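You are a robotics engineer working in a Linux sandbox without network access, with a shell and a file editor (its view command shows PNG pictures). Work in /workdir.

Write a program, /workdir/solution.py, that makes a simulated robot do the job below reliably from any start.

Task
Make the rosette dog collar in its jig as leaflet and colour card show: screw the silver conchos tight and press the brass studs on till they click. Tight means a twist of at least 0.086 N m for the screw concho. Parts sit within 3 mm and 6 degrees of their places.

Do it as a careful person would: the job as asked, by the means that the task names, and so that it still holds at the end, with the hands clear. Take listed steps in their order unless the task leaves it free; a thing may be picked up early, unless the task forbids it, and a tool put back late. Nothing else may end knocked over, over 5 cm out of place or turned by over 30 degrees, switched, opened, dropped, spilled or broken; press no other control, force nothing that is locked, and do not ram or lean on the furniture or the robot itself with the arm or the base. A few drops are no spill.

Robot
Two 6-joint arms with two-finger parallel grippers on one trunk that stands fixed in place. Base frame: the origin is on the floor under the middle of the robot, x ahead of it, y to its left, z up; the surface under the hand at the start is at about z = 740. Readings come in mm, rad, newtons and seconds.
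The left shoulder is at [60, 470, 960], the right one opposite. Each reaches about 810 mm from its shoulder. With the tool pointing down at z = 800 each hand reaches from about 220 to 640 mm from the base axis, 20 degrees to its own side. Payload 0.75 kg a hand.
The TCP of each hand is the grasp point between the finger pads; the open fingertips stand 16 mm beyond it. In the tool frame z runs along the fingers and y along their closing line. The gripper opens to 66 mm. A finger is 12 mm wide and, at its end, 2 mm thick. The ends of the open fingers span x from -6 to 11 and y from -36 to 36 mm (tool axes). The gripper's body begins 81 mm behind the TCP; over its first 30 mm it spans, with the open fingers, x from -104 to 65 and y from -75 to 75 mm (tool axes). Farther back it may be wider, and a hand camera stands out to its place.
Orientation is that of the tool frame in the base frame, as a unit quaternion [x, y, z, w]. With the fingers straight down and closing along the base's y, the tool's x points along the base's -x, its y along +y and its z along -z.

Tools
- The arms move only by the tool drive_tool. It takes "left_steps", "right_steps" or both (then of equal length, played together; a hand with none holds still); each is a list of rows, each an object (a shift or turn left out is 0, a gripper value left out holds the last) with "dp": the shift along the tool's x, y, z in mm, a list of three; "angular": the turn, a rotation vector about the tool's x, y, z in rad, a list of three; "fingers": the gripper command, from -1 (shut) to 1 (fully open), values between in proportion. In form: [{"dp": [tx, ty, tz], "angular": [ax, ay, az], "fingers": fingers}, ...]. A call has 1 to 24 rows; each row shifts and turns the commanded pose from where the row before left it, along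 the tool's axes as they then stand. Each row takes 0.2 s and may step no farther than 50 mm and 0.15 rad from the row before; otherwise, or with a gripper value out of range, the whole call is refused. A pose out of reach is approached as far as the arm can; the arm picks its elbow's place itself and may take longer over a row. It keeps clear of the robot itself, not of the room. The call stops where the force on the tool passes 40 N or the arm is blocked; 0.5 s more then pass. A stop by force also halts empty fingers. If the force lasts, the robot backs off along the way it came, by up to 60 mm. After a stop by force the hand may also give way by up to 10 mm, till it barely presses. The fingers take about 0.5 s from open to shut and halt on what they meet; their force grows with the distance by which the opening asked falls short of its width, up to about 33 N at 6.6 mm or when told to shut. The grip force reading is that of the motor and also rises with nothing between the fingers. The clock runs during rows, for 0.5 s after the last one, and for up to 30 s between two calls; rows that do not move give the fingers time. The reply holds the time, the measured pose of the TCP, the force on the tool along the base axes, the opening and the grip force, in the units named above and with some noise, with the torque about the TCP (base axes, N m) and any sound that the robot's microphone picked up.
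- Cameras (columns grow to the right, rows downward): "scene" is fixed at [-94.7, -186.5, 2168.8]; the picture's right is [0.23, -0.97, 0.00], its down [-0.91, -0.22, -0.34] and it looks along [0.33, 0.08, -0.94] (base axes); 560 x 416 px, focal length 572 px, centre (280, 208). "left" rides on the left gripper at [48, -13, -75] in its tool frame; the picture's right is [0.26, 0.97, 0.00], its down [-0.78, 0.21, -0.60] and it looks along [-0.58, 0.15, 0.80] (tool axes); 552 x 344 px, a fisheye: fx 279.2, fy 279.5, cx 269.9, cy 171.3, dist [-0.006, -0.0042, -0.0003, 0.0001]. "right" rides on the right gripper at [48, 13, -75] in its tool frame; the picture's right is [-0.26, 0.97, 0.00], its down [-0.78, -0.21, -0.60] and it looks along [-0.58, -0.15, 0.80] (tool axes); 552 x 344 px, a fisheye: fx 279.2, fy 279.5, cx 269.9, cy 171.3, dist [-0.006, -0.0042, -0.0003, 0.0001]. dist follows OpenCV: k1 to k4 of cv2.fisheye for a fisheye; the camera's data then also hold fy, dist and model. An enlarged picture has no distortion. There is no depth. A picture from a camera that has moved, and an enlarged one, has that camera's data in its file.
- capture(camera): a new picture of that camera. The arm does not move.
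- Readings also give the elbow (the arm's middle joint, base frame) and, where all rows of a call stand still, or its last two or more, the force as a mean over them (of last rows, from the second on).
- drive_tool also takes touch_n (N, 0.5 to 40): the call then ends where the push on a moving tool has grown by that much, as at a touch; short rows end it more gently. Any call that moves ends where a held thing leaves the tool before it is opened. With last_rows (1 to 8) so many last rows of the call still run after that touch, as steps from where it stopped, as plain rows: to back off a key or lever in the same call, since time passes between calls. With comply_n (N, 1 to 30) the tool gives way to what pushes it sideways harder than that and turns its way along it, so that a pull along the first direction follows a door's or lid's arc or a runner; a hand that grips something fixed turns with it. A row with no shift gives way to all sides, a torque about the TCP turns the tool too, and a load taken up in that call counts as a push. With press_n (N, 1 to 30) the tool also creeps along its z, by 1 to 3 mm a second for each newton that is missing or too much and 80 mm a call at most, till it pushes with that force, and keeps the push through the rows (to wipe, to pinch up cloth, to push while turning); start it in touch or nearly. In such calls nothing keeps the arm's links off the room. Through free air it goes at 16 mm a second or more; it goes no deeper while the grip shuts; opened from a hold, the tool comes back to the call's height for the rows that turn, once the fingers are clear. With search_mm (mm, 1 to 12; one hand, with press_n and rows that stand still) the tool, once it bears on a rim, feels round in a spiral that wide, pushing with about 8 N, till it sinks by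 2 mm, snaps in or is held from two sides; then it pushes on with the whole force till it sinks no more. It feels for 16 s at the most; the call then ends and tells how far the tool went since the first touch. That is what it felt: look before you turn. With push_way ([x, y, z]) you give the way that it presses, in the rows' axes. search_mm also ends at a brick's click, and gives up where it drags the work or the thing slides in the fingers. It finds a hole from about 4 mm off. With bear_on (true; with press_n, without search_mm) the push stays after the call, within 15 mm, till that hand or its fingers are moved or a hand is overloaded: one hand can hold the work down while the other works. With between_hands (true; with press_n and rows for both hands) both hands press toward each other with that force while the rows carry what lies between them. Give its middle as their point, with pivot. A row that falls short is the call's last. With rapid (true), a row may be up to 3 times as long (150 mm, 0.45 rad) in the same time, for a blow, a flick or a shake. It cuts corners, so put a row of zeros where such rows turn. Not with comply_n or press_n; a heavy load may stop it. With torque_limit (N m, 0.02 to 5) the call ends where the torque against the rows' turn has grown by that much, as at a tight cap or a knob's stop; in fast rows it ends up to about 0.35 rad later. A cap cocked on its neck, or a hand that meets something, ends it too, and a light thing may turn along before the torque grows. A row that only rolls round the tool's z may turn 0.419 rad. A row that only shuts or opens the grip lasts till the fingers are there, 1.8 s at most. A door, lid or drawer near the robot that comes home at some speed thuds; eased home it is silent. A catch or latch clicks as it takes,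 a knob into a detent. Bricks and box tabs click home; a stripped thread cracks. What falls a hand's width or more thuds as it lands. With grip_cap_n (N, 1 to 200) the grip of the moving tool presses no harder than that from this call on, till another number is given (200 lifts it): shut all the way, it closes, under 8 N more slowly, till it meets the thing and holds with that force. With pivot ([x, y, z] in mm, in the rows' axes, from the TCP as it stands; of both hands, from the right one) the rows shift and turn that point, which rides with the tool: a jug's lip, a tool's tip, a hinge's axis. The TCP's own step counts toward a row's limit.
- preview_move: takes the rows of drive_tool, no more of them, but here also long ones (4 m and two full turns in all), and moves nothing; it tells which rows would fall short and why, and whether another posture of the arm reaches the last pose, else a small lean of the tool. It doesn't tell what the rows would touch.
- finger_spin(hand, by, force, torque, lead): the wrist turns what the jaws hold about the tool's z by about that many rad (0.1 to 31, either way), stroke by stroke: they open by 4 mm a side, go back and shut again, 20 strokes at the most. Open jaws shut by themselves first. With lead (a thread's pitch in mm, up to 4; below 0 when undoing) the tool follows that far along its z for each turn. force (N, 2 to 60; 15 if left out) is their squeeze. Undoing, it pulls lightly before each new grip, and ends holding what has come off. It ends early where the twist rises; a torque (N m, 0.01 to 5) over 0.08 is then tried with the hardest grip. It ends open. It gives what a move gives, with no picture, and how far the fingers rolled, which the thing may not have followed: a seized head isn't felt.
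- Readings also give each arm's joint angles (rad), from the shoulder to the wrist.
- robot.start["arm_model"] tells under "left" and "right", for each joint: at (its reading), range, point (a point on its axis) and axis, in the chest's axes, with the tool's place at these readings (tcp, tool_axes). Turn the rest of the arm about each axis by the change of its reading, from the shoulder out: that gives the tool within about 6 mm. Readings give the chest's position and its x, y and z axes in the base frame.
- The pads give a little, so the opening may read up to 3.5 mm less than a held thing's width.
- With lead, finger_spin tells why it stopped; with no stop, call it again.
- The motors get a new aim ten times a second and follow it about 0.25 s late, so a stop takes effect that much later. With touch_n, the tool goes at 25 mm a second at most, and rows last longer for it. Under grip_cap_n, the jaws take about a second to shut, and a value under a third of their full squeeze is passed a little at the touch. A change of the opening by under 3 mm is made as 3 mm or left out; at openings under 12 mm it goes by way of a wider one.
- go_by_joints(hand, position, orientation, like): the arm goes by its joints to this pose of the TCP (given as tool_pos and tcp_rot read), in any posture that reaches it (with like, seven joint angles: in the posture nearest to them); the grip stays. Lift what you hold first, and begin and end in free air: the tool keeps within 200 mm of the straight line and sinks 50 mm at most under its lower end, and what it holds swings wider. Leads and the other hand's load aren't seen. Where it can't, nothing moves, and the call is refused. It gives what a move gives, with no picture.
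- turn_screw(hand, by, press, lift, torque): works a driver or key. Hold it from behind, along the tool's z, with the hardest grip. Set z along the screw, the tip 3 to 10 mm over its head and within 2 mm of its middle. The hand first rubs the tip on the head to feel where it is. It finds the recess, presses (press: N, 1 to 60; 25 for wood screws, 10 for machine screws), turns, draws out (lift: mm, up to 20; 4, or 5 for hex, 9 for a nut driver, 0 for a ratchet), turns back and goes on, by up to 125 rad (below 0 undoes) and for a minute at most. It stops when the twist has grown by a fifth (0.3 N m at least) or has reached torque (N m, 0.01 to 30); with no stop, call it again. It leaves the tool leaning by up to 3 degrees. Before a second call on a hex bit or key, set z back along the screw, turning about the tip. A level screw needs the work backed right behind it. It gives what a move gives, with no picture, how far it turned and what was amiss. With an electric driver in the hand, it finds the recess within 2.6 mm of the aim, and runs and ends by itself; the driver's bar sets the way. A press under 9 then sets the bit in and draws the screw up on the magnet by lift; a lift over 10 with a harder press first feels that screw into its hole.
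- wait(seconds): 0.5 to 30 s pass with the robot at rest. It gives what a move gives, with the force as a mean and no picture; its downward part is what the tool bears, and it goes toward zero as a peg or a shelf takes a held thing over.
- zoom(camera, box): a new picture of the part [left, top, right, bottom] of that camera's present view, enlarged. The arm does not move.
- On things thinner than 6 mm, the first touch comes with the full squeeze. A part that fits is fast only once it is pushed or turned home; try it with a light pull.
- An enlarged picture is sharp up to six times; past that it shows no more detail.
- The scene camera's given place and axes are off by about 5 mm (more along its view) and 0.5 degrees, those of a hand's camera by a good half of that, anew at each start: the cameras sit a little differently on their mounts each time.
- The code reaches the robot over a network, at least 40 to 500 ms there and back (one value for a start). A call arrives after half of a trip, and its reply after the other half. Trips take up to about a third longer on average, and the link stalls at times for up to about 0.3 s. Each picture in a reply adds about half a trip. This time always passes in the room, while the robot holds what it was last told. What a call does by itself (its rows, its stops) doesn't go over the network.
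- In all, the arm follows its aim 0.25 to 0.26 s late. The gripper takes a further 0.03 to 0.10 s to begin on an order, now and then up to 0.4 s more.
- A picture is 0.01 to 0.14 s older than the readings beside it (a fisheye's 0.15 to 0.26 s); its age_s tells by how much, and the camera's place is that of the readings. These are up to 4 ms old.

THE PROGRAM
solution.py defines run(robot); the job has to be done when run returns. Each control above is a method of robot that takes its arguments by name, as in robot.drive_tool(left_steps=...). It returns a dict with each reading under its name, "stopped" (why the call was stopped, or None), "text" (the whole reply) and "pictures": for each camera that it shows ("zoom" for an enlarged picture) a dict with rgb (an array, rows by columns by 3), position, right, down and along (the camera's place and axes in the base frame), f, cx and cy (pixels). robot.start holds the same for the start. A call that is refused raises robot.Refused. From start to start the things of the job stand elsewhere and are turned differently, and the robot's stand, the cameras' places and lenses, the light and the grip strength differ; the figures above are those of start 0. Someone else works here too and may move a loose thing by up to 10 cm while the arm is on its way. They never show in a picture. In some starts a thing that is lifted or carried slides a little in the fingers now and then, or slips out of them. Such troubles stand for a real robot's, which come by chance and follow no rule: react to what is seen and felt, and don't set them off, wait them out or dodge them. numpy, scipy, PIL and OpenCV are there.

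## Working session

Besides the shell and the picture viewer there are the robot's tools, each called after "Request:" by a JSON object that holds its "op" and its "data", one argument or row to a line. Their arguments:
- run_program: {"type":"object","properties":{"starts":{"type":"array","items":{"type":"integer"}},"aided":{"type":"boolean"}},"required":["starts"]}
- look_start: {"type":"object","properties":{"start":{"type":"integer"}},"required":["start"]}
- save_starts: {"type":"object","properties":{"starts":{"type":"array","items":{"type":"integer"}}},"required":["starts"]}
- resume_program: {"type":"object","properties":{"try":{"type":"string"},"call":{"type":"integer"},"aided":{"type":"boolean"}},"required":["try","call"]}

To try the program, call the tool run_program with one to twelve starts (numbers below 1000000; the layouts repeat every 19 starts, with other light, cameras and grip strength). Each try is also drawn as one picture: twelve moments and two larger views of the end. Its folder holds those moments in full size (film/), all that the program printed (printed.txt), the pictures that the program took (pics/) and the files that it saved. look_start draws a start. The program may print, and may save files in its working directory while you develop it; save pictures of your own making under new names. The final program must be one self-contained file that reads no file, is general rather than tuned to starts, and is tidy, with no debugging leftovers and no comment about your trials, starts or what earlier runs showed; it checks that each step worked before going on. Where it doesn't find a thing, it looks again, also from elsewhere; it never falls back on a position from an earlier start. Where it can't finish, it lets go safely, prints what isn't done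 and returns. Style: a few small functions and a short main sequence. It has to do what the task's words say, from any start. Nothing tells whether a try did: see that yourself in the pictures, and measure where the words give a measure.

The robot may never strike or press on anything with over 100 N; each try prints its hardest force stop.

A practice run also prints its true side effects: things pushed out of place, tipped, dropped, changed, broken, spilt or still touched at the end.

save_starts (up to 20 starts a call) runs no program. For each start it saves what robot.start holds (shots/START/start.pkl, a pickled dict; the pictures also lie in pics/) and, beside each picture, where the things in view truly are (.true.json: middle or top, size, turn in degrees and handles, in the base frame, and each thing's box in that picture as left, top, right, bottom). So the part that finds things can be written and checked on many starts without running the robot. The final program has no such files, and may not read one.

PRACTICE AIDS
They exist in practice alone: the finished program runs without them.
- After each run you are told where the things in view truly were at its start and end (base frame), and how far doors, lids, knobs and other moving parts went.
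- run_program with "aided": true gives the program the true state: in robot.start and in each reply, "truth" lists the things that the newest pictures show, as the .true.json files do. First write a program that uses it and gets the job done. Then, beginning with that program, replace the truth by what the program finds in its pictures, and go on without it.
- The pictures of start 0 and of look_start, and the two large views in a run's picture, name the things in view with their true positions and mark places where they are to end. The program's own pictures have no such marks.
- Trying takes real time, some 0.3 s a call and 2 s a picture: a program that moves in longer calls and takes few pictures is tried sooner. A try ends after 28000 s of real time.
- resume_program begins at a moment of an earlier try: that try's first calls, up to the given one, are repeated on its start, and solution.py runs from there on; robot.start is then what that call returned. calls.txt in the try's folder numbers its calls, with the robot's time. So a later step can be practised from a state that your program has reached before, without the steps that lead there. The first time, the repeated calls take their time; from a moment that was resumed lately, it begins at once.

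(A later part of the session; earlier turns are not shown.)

```bash
cd /workdir; sed -n 168,190p src/b_view.py; cat src/d_plan.py src/e_survey.py
```

```text
    for tip in (corners, corners * [1, -1, 1]):
        tip = view.tip + (tip - TIP) @ view.tool.T
        hull = cv2.convexHull(view.project(tip).astype(np.float32), returnPoints=False)[:, 0]
        for i, j in zip(hull, np.roll(hull, -1)):
            if min(i, j) < 3:
                edge = np.linspace(tip[i], tip[j], int(norm(tip[i] - tip[j])) + 2)[1:-1]
                points += list(edge)
                along += [unit(tip[j] - tip[i])] * len(edge)
    shift, _ = match(view, lambda x: points - view.tool @ x, np.array(along), (0, 0, 0), (8, 8, 7),
                     np.ones(view.rgb.shape[:2], np.float32), 21)
    return view.arm.camera_shift + shift


def grid(middle, half, step, z):
    """Points of a level rectangle; rows run along x and columns along y."""
    xs, ys = (m + np.arange(-h, h + step / 2, step) for m, h in zip(middle, half))
    return np.stack(np.meshgrid(xs, ys, [z], indexing='ij'), -1)[:, :, 0]


WARM, DARK = (1, 0, -1), (0, -1, 0)     # mixes of log red, green and blue


def jig_outline(jig, eye):

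# ---------------------------------------------------------------- postures and paths
def box_points(xs, ys, zs, step=14):
    spans = [np.linspace(a, b, int((b - a) / step) + 2) for a, b in (xs, ys, zs)]
    return np.stack(np.meshgrid(*spans), -1).reshape(-1, 3)


HAND_BODY = np.vstack([box_points((-22, 22), (-76, 76), (-102, -74)),       # finger rail
                       box_points((36, 66), (-26, 26), (-95, -64)),         # camera
                       box_points((-112, 66), (-24, 24), (-150, -106)),     # brackets
                       box_points((-36, 36), (-36, 36), (-240, -150), 36)])     # wrist
LEANS = np.radians([35, 42])     # leaning, the hands reach farther and their cameras look straight down
HOVER = TABLE + 47      # a part this high is well over the posts
CLEAR = TABLE + 57      # fingertips this high pass over everything but the cards
HEADINGS = np.radians(np.arange(-180, 180, 3))
CELLS = grid((470, 0), (430, 760), 2.0, TABLE)
Way = namedtuple('Way', 'cost heading lean axes q')


def cell_values(chart, points):
    """What a chart of the table holds at some points."""
    index = np.rint((points[..., :2] - CELLS[0, 0, :2]) / 2).astype(int)
    return chart[tuple(np.moveaxis(np.clip(index, 0, np.array(chart.shape) - 1), -1, 0))]


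def headroom(heights, points):
    """How far the lowest of some points is above what stands under it."""
    return (points[..., 2] - cell_values(heights, points)).min()


def joint_room(q):
    """How far a posture is from the joints' ends, the stretched elbow and the straight wrist."""
    return min(2 * (1.185 - q[1]), q[2] - 0.62, 2.8 - q[2], 2.97 - abs(q[3]), q[4] - 0.2, 2.07 - q[4], 3.0 - abs(q[5]))


def postures(arm, tip, heights, opening, leans=LEANS, headings=HEADINGS):
    """The ways to have the fingertips at a place, best first; those near a posture that was barred come late."""
    fingers = np.vstack([finger_points(opening, side, 3) for side in (-1, 1)]) - TIP
    ways = []
    for lean, heading in itertools.product(leans, headings):
        axes = leaning(heading, lean)
        q = arm.solve(tip, axes)
        room = joint_room(q)
        if room < 0 or joint_room(arm.solve(np.r_[tip[:2], max(tip[2], CLEAR)], axes)) < -0.03:
            continue
        near = headroom(heights, tip + fingers @ axes.T + [0, 0, 2])
        body = headroom(heights, tip + (HAND_BODY - TIP) @ axes.T) - 6
        if body > 0:
            strain = 0.05 / (room + 0.05) + 0.6 * max(0, 1.25 - q[2]) + 0.3 * max(0, 0.6 - q[4])
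            strain += sum(max(0, 3 - 6 * np.abs(q - barred).max()) for barred in arm.barred)
            ways.append(Way(strain + 2 / (body + 2) + 0.2 * max(0, -near) + 0.3 * lean, heading, lean, axes, q))
    return sorted(ways, key=lambda way: way.cost)


def rise(arm):
    """Lift the hand straight up, clear of everything low."""
    tip = arm.true_pose()[0]
    if tip[2] < CLEAR - 4:
        arm.glide(np.r_[tip[:2], CLEAR])


def travel(arm, q, heights, opening=None):
    """Go to a high posture by the joints, arching over whatever is in the hand's way."""
    rise(arm)
    heights = np.maximum(heights, CLEAR - 18)
    hand = np.vstack([HAND_BODY] + [finger_points(opening or arm.width, side) for side in (-1, 1)]) - TIP
    count = int(np.abs((q - arm.q) * [3, 3, 2, 1, 1, 1]).max() / 0.09) + 3
    shares = np.linspace(0, 1, count + 1)[1:, None]
    line = arm.q + (1 - np.cos(np.pi * shares)) / 2 * (q - arm.q)
    best = (-np.inf, line)
    for arch in np.arange(0, 0.8, 0.02):
        path = line + arch * np.sin(np.pi * shares).clip(0) ** 0.7 * [0, -1, 0.5, 0, 0, 0]
        path[:, 2] = np.minimum(path[:, 2], np.maximum(line[:, 2], 2.6))
        rooms = np.array([headroom(heights, p + hand @ r.T) for p, r in map(arm.true_pose, path)])
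        best = max(best, (rooms.min(), path), key=lambda way: way[0])
        if rooms.min() > min(14, rooms[0] - 2, rooms[-1] - 2):
            break
    arm.follow(list(best[1]), opening)


def approach(arm, tip, axes, heights, opening=None):
    """Travel to above a pose and come straight down to it."""
    travel(arm, arm.solve(np.r_[tip[:2], max(tip[2], CLEAR)], axes), heights, opening)
    if tip[2] < CLEAR:
        arm.glide(tip, axes)


def thread(arm, tip, axes, depth, sure, least):
    """Lower a held thing's hole over a post, whose top it meets at this pose; unless it surely sinks, rub round for it."""
    for radius in (0, 1.2, 2.2):
        if radius:
            arm.rub(tip, radius, 3)
        sunk = depth - arm.lower(tip - depth * UP, axes)
        if sunk > sure:
            return
    require(sunk > least, 'the part does not find its post')

# ---------------------------------------------------------------- finding things
# rim: height of the visible edge; tint: against the table
Kind = namedtuple('Kind', 'radius rim height outline tint')
LARGE, SMALL = (18.3, 3.6, 4, petals(19)), (13.0, 3.6, 4, petals(13.5))
KINDS = {'teal': Kind(*LARGE, (-1.18, -0.10)), 'yellow': Kind(*SMALL, (0.41, -1.28)),
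         'red': Kind(*LARGE, (1.59, -0.20)), 'white': Kind(*SMALL, (0.25, -0.27)),
         'purple': Kind(*LARGE, (0.76, 0.53)), 'orange': Kind(*SMALL, (1.01, -0.74)),
         'concho': Kind(9.15, 7.0, 11, rings((9.15, 8)), (0.21, -0.18)),
         'stud': Kind(7.0, 8.0, 12, rings((6.96, 8)), (0.40, -0.94))}
TINTS = np.float32([[1, 0], [-1, -1], [0, 1]])      # log red and log blue against log green


def table_tint(views, jig):
    """The table's colour as one camera sees it."""
    points = grid((jig[0] - 120, 0), (85, 450), 5, TABLE)
    tints = np.vstack([(v.sample(v.logs(), points) @ TINTS)[v.sees(points)] for v in views])
    warmth = tints[:, 0] - tints[:, 1]
    return np.median(tints[warmth < np.percentile(warmth, 60)], 0)


def likeness(tints, tint):
    """How well tints agree with a part's: its hue counts, less so its depth."""
    way, size = unit(np.array(tint)), norm(tint)
    depth, stray = tints @ way / size, tints @ (way[::-1] * [1, -1])
    return np.clip(np.minimum(4 * depth - 1.8, 6 - 3 * depth), 0, 1) * np.exp(-(stray / (0.1 + 0.15 * size)) ** 2)


def find_parts(views, name, floor, middle, half):
    """Round things of a part's size and colour in a rectangle, as (score, place of the foot), best first."""
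    kind, step = KINDS[name], 1.25
    points = grid(middle, half, step, floor + kind.rim)
    span = step * np.arange(-17, 18)
    spokes = span + 1j * span[:, None]
    ring = np.exp(-((abs(spokes) - kind.radius) / 0.8) ** 2)
    ring = ring / ring.sum() * np.exp(2j * np.angle(spokes))
    face = np.float32(abs(abs(spokes) - 0.6 * kind.radius) < 0.25 * kind.radius)
    total, weights = 0, 0.1
    for view in views:
        logs = view.sample(view.logs(0.5), points)
        field = edge_field(logs, 0.8, 1)
        roundness = cv2.filter2D(field[..., 0], -1, ring.real) + cv2.filter2D(field[..., 1], -1, ring.imag)
        colour = cv2.filter2D(likeness(logs @ TINTS - view.arm.table_tint, kind.tint), -1, face / face.sum())
        seen = cv2.erode(np.uint8(view.sees(points)), np.ones((int(2 * kind.radius / step),) * 2))
        weight = seen * ((view.eye[2] - floor) / norm(points - view.eye)) ** 6
        total = total + weight * cv2.dilate(roundness.clip(0) ** 2 * colour, np.ones((5, 5)))
        weights = weights + weight
    score = cv2.GaussianBlur(total / weights, (0, 0), 1.5)
    rows, columns = np.nonzero((score > 0.05) & (score == cv2.dilate(score, np.ones((17, 17)))))
    return sorted(zip(score[rows, columns], points[rows, columns] - kind.rim * UP), key=lambda spot: -spot[0])


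def find_post_top(view, shank):
    """How clearly the flat tip of a post shows, and its place: seen at a slant, it lies beyond the post's shank."""
    slant = (shank - view.eye) * [1, 1, 0] / (view.eye[2] - shank[2])
    points, along = rings((0.95, 0), (2.1, -1.5))
    clear = (points[:, 2] == 0) | (points @ slant > 0)
    middle, ways = shank + 7 * slant, np.array([7 * slant + 0.4 * unit(slant), 0.4 * np.cross(UP, unit(slant))])
    x, clarity = match(view, lambda x: middle + x @ ways + points[clear], along[clear], (0, 0), (1, 1), nodes=15)
    return clarity, middle + x @ ways


def find_post(view, guess):
    """How clearly a post shows from above, as a bright disc in a dark hole, and the place of its top."""
    points = grid(guess[:2], (10, 10), 0.1, guess[2] - 1.5)
    slopes = np.dstack(np.gradient(cv2.GaussianBlur(view.sample(view.logs(), points)[..., 0], (0, 0), 1.2)))
    slopes /= np.hypot(norm(slopes), 0.05)[..., None]
    span = 0.1 * np.arange(-26, 27)
    spokes = span[:, None] + 1j * span
    ring = np.exp(-((abs(spokes) - 2.1) / 0.15) ** 2)
    ring = -ring / ring.sum() * np.exp(1j * np.angle(spokes))
    score = (cv2.filter2D(slopes[..., 0], -1, ring.real) + cv2.filter2D(slopes[..., 1], -1, ring.imag))[26:-26, 26:-26]
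    clarity, top = find_post_top(view, points[26:-26, 26:-26].reshape(-1, 3)[score.argmax()] + 1.5 * UP)
    return (score.max() + clarity) / 2, top


def find_band(view, guess):
    """How clearly the strap shows from above, as a stitched light band on the dark collar, and a place on its middle line."""
    light, seen = np.exp(view.logs()[..., 1]), 1 - view.hidden()
    band = np.interp(abs(np.linspace(-13.5, 13.5, 541)), [9.3, 9.6, 10, 10.3, 11.85, 12.15], [1, .3, .3, 1, 1, 0])
    fits = []
    for place in guess + np.outer(np.linspace(-6, 6, 41), unit(view.eye - guess)):
        points = grid(place[:2], (19.5, 12), 0.05, place[2])[:, ::10]
        profile = np.average(view.sample(light, points), 1, view.sample(seen, points) + 1e-4)
        scores = cv2.matchTemplate(np.float32(profile), np.float32(band), cv2.TM_CCOEFF_NORMED)
        fits.append((scores.max(), place + [0.05 * scores.argmax() - 6, 0, 0]))
    return max(fits, key=lambda fit: fit[0])


def find_holes(view, z):
    """Places of the dark dots with a light, warm rim in a level plane."""
    points = grid(view.eye[:2], [1.2 * (view.eye[2] - z)] * 2, 1.0, z)
    logs = view.sample(view.logs(0.5), points)
    light = cv2.GaussianBlur(logs[..., 1], (0, 0), 1.0)
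    spokes = [(int(round(6.5 * np.cos(a))), int(round(6.5 * np.sin(a)))) for a in np.arange(12) * np.pi / 6]
    depth = cv2.GaussianBlur(np.min([np.roll(light, s, (0, 1)) for s in spokes], 0) - light, (0, 0), 1.0)
    rim = cv2.blur(logs @ TINTS - np.float32(view.arm.table_tint), (13, 13))
    dots = (depth > 0.3) & (depth == cv2.dilate(depth, np.ones((9, 9)))) & view.sees(points)
    return points[dots & (rim[..., 1] < -0.3) & (rim[..., 0] < 0.75)]


def find_strap(views, z):
    """The strap by its row of holes, as (holes seen, middle, direction toward the buckle's side)."""
    best = (0, None, None)
    for view in views:
        holes = find_holes(view, z)
        for a, b in itertools.permutations(holes, 2):
            if b[1] < a[1] or not 75 < norm(b - a) < 95:
                continue
            way = unit(b - a)
            for post in POSTS:
                misses = norm(a + np.outer(POSTS - post, way)[:, None] - holes).min(1)
                score = np.clip(1.5 - misses / 5, 0, 1).sum()
                if score > best[0]:
                    best = (score, a - post * way, way)
    return best


def bare_table(views, points):
    """Where the table's own colour shows."""
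    votes = weights = 0
    for view in views:
        tints = view.sample(view.logs(), points) @ TINTS - view.arm.table_tint
        weight = view.sees(points, 1.5) * ((view.eye[2] - TABLE) / norm(points - view.eye)) ** 4
        votes = votes + weight * ((tints[..., 0] - tints[..., 1] < 0.17) & (norm(tints) < 0.35))
        weights = weights + weight
    return votes > 0.4 * weights + 0.02


def card_heights(bare, points, jig):
    """Heights of the leaflet and the colour card, which lean back from their feet."""
    x, y = np.moveaxis(points[..., :2] - jig, -1, 0)
    beyond = (x > JIG_HALF + 8) | ((x > -30) & ((y < JIG_ENDS[0] - 12) | (y > JIG_ENDS[1] + 120)))
    covered = cv2.morphologyEx(np.uint8(beyond & ~bare), cv2.MORPH_OPEN, np.ones((17, 17)))
    covered = cv2.dilate(np.maximum.accumulate(covered, 0), np.ones((3, 3))) > 0
    foot = ndimage.minimum_filter1d(np.where(covered, x, 1e3).min(0), 41)
    return TABLE + covered * np.clip(10 + 1.7 * (x - foot), 0, 270)
```

```bash
cd /workdir; cat src/f_bench.py src/g_strap.py
```

```text
# ---------------------------------------------------------------- the bench
class Part:
    """A round part: its kind, the place of its foot and, for a rosette, the yaw of its petals."""

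    def __init__(self, name, place, score=1.0):
        self.name, self.kind, self.place, self.score = name, KINDS[name], place, score
        self.flat, self.yaw = name not in ('concho', 'stud'), None

    def sight(self, view, reach, depth):
        """Measure the part anew in a view; gives how clearly it shows."""
        if self.flat:
            yaws = PETAL * np.arange(6) / 6 if self.yaw is None else self.yaw + PETAL * np.r_[-1:2] / 13
            fits = [(*find_round(view, self.kind.outline, self.place, reach, depth, yaw), yaw) for yaw in yaws]
        elif self.name == 'concho' and not view.fisheye:
            clarity, place, yaw = find_concho(view, self.place, reach, depth)
            fits = [(clarity, find_round(view, flutes(), place, 0.4, 2.5, yaw)[1], yaw)]
        else:
            fits = [(*find_round(view, self.kind.outline, self.place, reach, depth), 0.0)]
        clarity, self.place, self.yaw = max(fits, key=lambda fit: fit[0])
        return clarity


class Bench:
    """The two arms and what is known of the things on the table."""
    DECK = (188, 846)       # front edge and top of the robot's own deck, with a margin
    LOOKS = ((-100, 130, 920, -5), (-60, 130, 865, -22), (-80, 230, 865, 15), (-70, 150, 865, -58),
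             (-60, 170, 815, -10), (-130, 20, 935, -25))       # from the jig: x, y, height, heading

    def __init__(self, robot):
        self.arms = [Arm(robot, side) for side in ('left', 'right')]
        self.jig = np.array([430.0, 0])
        self.low = np.full(CELLS.shape[:2], TABLE)
        self.parts, self.mounted, self.homes, self.views = [], {}, {}, []
        self.recent, self.refused = np.array([400.0, 0, TABLE]), robot.Refused
        self.assume_leaflet()

    def assume_leaflet(self):
        self.tall = np.clip(TABLE + 1.7 * (CELLS[..., 0] - self.jig[0] - 30), TABLE, TABLE + 270)

    def post(self, index):
        return np.array([self.jig[0], self.jig[1] + POSTS[index], POST_TOPS[index]])

    def on_jig(self, points, margin=0):
        x, y = np.moveaxis(points[..., :2] - self.jig, -1, 0)
        return (abs(x) < JIG_HALF + margin) & (y > JIG_ENDS[0] - margin) & (y < JIG_ENDS[1] + margin)

    def floor(self, point):
        return COLLAR if self.on_jig(point) else TABLE

    def heights(self, without=(0, 0)):
        """How high things stand, with a slope round the low ones; those at one place may be left out."""
        low = self.low.copy()
        things = [(self.post(i), 2, 0) for i in range(len(POSTS))]
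        things += [(part.place, part.kind.radius, part.kind.height) for part in (*self.parts, *self.mounted.values())]
        for place, radius, height in things:
            if norm(place[:2] - without[:2]) > 8:
                inside = norm(CELLS[..., :2] - place[:2]) < radius + 1
                low[inside] = np.maximum(low[inside], place[2] + height)
        for _ in range(5):
            low = np.maximum(low, cv2.dilate(low, np.ones((3, 3))) - 6)
        return np.maximum(np.where(CELLS[..., 0] < self.DECK[0], self.DECK[1], low), self.tall)

    def park(self, arm):
        out = np.sign(arm.chain.shoulder[1])
        q = np.array([0.1 * out, -0.25, 1.75, arm.q[3] / 2, 1.2, arm.q[5]])
        if np.abs(q - arm.q)[:3].max() > 0.15:
            travel(arm, q, self.heights())

    def park_all(self):
        for arm in self.arms:
            self.park(arm)

    def stand_clear(self):
        """After a trouble, take the load off a hand that is low, open it and lift it."""
        for arm in self.arms:
            if arm.true_pose()[0][2] < CLEAR - 4:
                with contextlib.suppress(Trouble, self.refused):
                    arm.bear(0)
                    arm.grip(min(66, max(arm.width + 6, 24)))
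                    rise(arm)

    def use(self, arm):
        """Get the other arm out of the way."""
        self.park(self.arms[arm is self.arms[0]])

    def look_from(self, arm, tip, heading):
        """A picture from above a place, as near to a heading as the arm can."""
        heights = self.heights()
        for more in (0, 40, 80):
            ways = postures(arm, tip + more * UP, heights + 15, 66, LEANS[:1])
            if ways:
                self.use(arm)
                way = min(ways, key=lambda way: 0.3 * way.cost + abs(wrapped(way.heading - heading)))
                travel(arm, way.q, heights)
                return arm.look()

    def find_jig(self):
        for place in ((390, 130, 925), (430, 60, 990), (340, 60, 940)):
            for arm, out in zip(self.arms, (1, -1)):
                view = self.look_from(arm, np.array(place) * [1, out, 1], 0)
                seen = view and spot_jig(view, (500, 0), 130)
                if seen:
                    self.jig = seen[0]
                    return self.assume_leaflet()
        raise Trouble('the jig was not found')

    def learn(self):
        """Find the jig, calibrate arms and cameras on it and chart the table."""
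        self.find_jig()
        views = []
        for arm, out in zip(self.arms, (1, -1)):
            for x, y, z, heading in self.LOOKS:
                views.append(self.look_from(arm, np.r_[self.jig + [x, out * y], z], out * np.radians(heading)))
                seen = views[-1] and len(views) < 3 and spot_jig(views[-1], self.jig, 90)
                self.jig = seen[0] if seen else self.jig
            views += self.look_round(arm)
        views = list(filter(None, views))
        self.jig = calibrate(self.arms, views, self.jig)
        self.chart(views)
        self.tall = card_heights(self.bare, CELLS, self.jig)
        self.scan(views, (self.jig[0] - 40, 0), (210, 580))
        self.views = views

    def look_round(self, arm):
        out = np.sign(arm.chain.shoulder[1])
        return [self.look_from(arm, np.array([self.jig[0] + x, out * y, 935]), out * heading)
                for x, y, heading in ((-170, 260, 0), (-170, 440, 0.3), (-40, 400, 0.3))]

    def chart(self, views):
        """Note where the table is bare, and how high the jig, the board and the rest stand."""
        self.bare = bare_table(views, CELLS)
        labels, _ = ndimage.label(~self.bare & ~self.on_jig(CELLS, 4))
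        large = (np.bincount(labels.ravel()) > 110)[labels] & (labels > 0)
        self.low = np.where(large, TABLE + 18, TABLE)
        self.low[self.on_jig(CELLS)] = COLLAR

    def scan(self, views, middle, half):
        """Replace what is known of the loose parts in a rectangle by what some views show."""
        spots = [Part(name, place, score) for name, kind in KINDS.items()
                 for floor in ((TABLE, PINS) if kind.height < 5 else (TABLE,))
                 for score, place in find_parts(views, name, floor, middle, half) if score > 0.18]
        in_view = lambda part: (np.all(abs(part.place[:2] - middle) < np.array(half) - 20) and any(
            view.sees(part.place + circle(part.kind.radius + 6, 12)[0], 0.7).all() for view in views))
        known, self.parts = self.parts, []
        for part in sorted(spots, key=lambda part: -part.score) + [part for part in known if not in_view(part)]:
            apart = all(norm((part.place - other.place)[:2]) > 13 for other in self.parts)
            if apart and not self.on_jig(part.place) and cell_values(self.tall, part.place) < TABLE + 25:
                self.parts.append(part)

    def roam(self):
        """Views of the table from place after place, beginning near where something was last handled."""
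        spots = grid((self.jig[0] - 100, 0), (70, 450), 140, 860).reshape(-1, 3)
        for spot in sorted(spots, key=lambda spot: norm(spot - self.recent)):
            view = self.look_from(self.arms[int(spot[1] < 0)], spot, 0.4 * np.sign(spot[1]))
            if view:
                yield view

    def find(self, name):
        """The loose parts of a kind; where none is known, the arms look for one."""
        views = self.roam()
        while not any(part.name == name for part in self.parts):
            view = next(views, None)
            require(view, f'no loose {name} part is to be seen')
            self.scan([view], view.eye[:2], (170, 170))
        return [part for part in self.parts if part.name == name]

# ---------------------------------------------------------------- the strap
def long_outline(edges, ends, rings):
    """Straight edges along y, each (x, z), and rings on the middle line, each (y, z, radius)."""
    ys = np.arange(*ends, 2.5)
    parts = [(np.c_[0 * ys + x, ys, 0 * ys + z], np.outer(ys * 0 + 1, [0, 1, 0])) for x, z in edges]
    parts += [(circle(r, 20)[0] + [0, y, z], circle(r, 20)[1]) for y, z, r in rings]
    return tuple(map(np.vstack, zip(*parts)))


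STRAP = long_outline([(-12, 0), (12, 0)], (-166, 167), [(y, 0, 3.1) for y in POSTS])


def find_long(view, outline, middle, axes, reach):
    """Middle and axes of the strap or the jig, starting from a guess, and how clearly it shows."""
    points, along = middle + outline[0] @ axes.T, outline[1] @ axes.T
    shown = view.sees(points, 1.0)
    if shown.sum() < 30:
        return middle, axes, 0
    points, along = points[shown], along[shown]
    pivot = middle + axes[:, 1] * ((points.mean(0) - middle) @ axes[:, 1])
    ways = np.array([axes[:, 0], axes[:, 1], unit(view.eye - pivot)])
    swing = 1 / (1.5 * norm(points.std(0)))

    def moved(x, points=points):
        x = np.pad(x, (0, 5 - len(x)))
        twist = turn(swing * (x[2] * UP + x[4] * axes[:, 0]))
        return pivot + x[[0, 1, 3]] @ ways + (points - pivot) @ twist.T

    x, _ = match(view, moved, along, (0, 0, 0), (reach, reach, min(reach, 3)), nodes=13)
    x, clarity = match(view, moved, along, np.r_[x, 0, 0], (0.5, 0.5, 0.5, 3, 3), nodes=7)
    return moved(x, middle), (moved(x, middle + axes.T) - moved(x, middle)).T, clarity


def sight_collar(bench, view):
    """Middle and axes of the collar's top as this view has them."""
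    edges = [(s * JIG_HALF, TABLE if s * (view.eye[0] - bench.jig[0]) > JIG_HALF else RAIL) for s in (-1, 1)]
    edges = np.array(edges + [(-16.5, RAIL), (16.5, RAIL)]) - [0, COLLAR]
    outline = long_outline(edges, (-220, 180), [(y, z - COLLAR - 1.5, 2.1) for y, z in zip(POSTS, POST_TOPS)] * 2)
    middle, axes, clarity = find_long(view, outline, np.r_[bench.jig, COLLAR], np.eye(3), 5)
    require(clarity > 0.5, 'the collar does not show in the jig')
    return middle, axes


def locate_strap(bench):
    """Middle and axes of the strap's top, on its rest or on the table; it is looked for unless just seen."""
    views, bench.views = bench.views, []
    more = bench.roam()
    while True:
        holes, middle, way = max((find_strap(views, z) for z in (PINS, TABLE + 4)), key=lambda found: found[0])
        if holes >= 5:
            bench.recent = middle
            return middle, rz(np.arctan2(-way[0], way[1]))
        views = [next(more, None)]
        require(views[0], 'the strap is not to be seen')


def strap_grip(bench, middle, axes):
    """The best way to take the strap that also serves over the jig: arm, place along it, tool axes in its frame."""
    heights, grips = bench.heights(), []
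    for arm, out in zip(bench.arms, (1, -1)):
        heading = np.arctan2(*(-out * axes[1::-1, 1]))
        for along, lean in itertools.product(out * np.array([-42.5, -21, 0, 21, 42.5, 64, 85, 125]), LEANS):
            there = postures(arm, middle + along * axes[:, 1] - 6 * UP, heights, 38, [lean], [heading])
            here = postures(arm, np.r_[bench.jig + [0, along], COLLAR + 1], heights, 32, [lean], [-out * np.pi / 2])
            if there and here:
                grips.append((there[0].cost + here[0].cost + (along / 90) ** 2, arm, along, here[0].axes))
    require(grips, 'no hand can bring the strap to the jig')
    return min(grips, key=lambda grip: grip[0])[1:]


def take_strap(bench, arm, middle, axes, along, tool):
    """Come down on the strap, looking on the way, and grip it by its edges; gives its pose in the tool's frame."""
    def pose(gap):
        tip = middle + along * axes[:, 1] - 6.5 * UP
        return np.r_[tip[:2], max(tip[2], bench.floor(tip) + 0.5) + gap], rz(rotvec(axes)[2]) @ tool

    approach(arm, *pose(45), bench.heights(), 38)
    for reach, gap in ((8, 14), (3, 3)):
        middle, axes, clarity = find_long(arm.look(), STRAP, middle, axes, reach)
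        require(clarity > 0.6, 'the strap is not where it was')
        arm.glide(*pose(gap))
    arm.settle(*pose(3), 1.0)
    arm.lower(*pose(0))
    require(20 < arm.grip(0) < 26, 'the strap is not in the fingers')
    tip, tool = arm.true_pose()
    return tool.T @ (middle - tip), tool.T @ axes


def strap_in_hand(arm, offset, skew):
    """The strap's middle and axes in the tool's frame, measured anew."""
    view = arm.look()
    middle, axes, clarity = find_long(view, STRAP, view.tip + view.tool @ offset, view.tool @ skew, 4)
    require(clarity > 0.55 and arm.width > 20, 'the strap has slipped')
    return view.tool.T @ (middle - view.tip), view.tool.T @ axes


def thread_strap(arm, offset, skew, seat, lie):
    """Carry the held strap over the collar and lower it onto the posts."""
    pose = lambda gap: (seat + (4 + gap) * lie[:, 2] - lie @ skew.T @ offset, lie @ skew.T)
    arm.glide(np.r_[arm.true_pose()[0][:2], COLLAR + 28])
    for gap in (28, 23):
        offset, skew = strap_in_hand(arm, offset, skew)
        arm.glide(*pose(gap))
    offset, skew = strap_in_hand(arm, offset, skew)
    arm.settle(*pose(POST_TOPS.max() - COLLAR + 2.5))
    for top in (POST_TOPS.max(), POST_TOPS.min()):
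        thread(arm, *pose(top - COLLAR), 5.6, 2.7, 2.2)


def lay_strap(bench):
    """Measure the posts with the empty hand, then fetch the strap and lay it on them."""
    middle, axes = locate_strap(bench)
    arm, along, tool = strap_grip(bench, middle, axes)
    bench.use(arm)
    approach(arm, np.r_[bench.jig + [0, along], COLLAR + 24], tool, bench.heights(), 38)
    seat, lie = sight_collar(bench, arm.look())
    offset, skew = take_strap(bench, arm, middle, axes, along, tool)
    tip, tool = arm.true_pose()
    try:
        thread_strap(arm, offset, skew, seat, lie)
    except Trouble:
        if arm.grip(0) > 15:
            arm.glide(np.r_[arm.true_pose()[0][:2], COLLAR + 32])
            arm.glide(np.r_[tip[:2], COLLAR + 32], tool)
            arm.glide(tip + 2 * UP, tool)
        raise
    finally:
        arm.grip(32)
    arm.glide(arm.true_pose()[0] + 24 * UP)
    middle, axes, clarity = find_long(arm.look(), STRAP, seat + 4 * UP, lie, 3)
    ends = middle - seat - 4 * UP + np.outer([-150, 150], axes[:, 1] - lie[:, 1])
    require(clarity > 0.5 and norm(ends * [1, 1, 0.6]).max() < 3, 'the strap does not lie flat on its posts')
```

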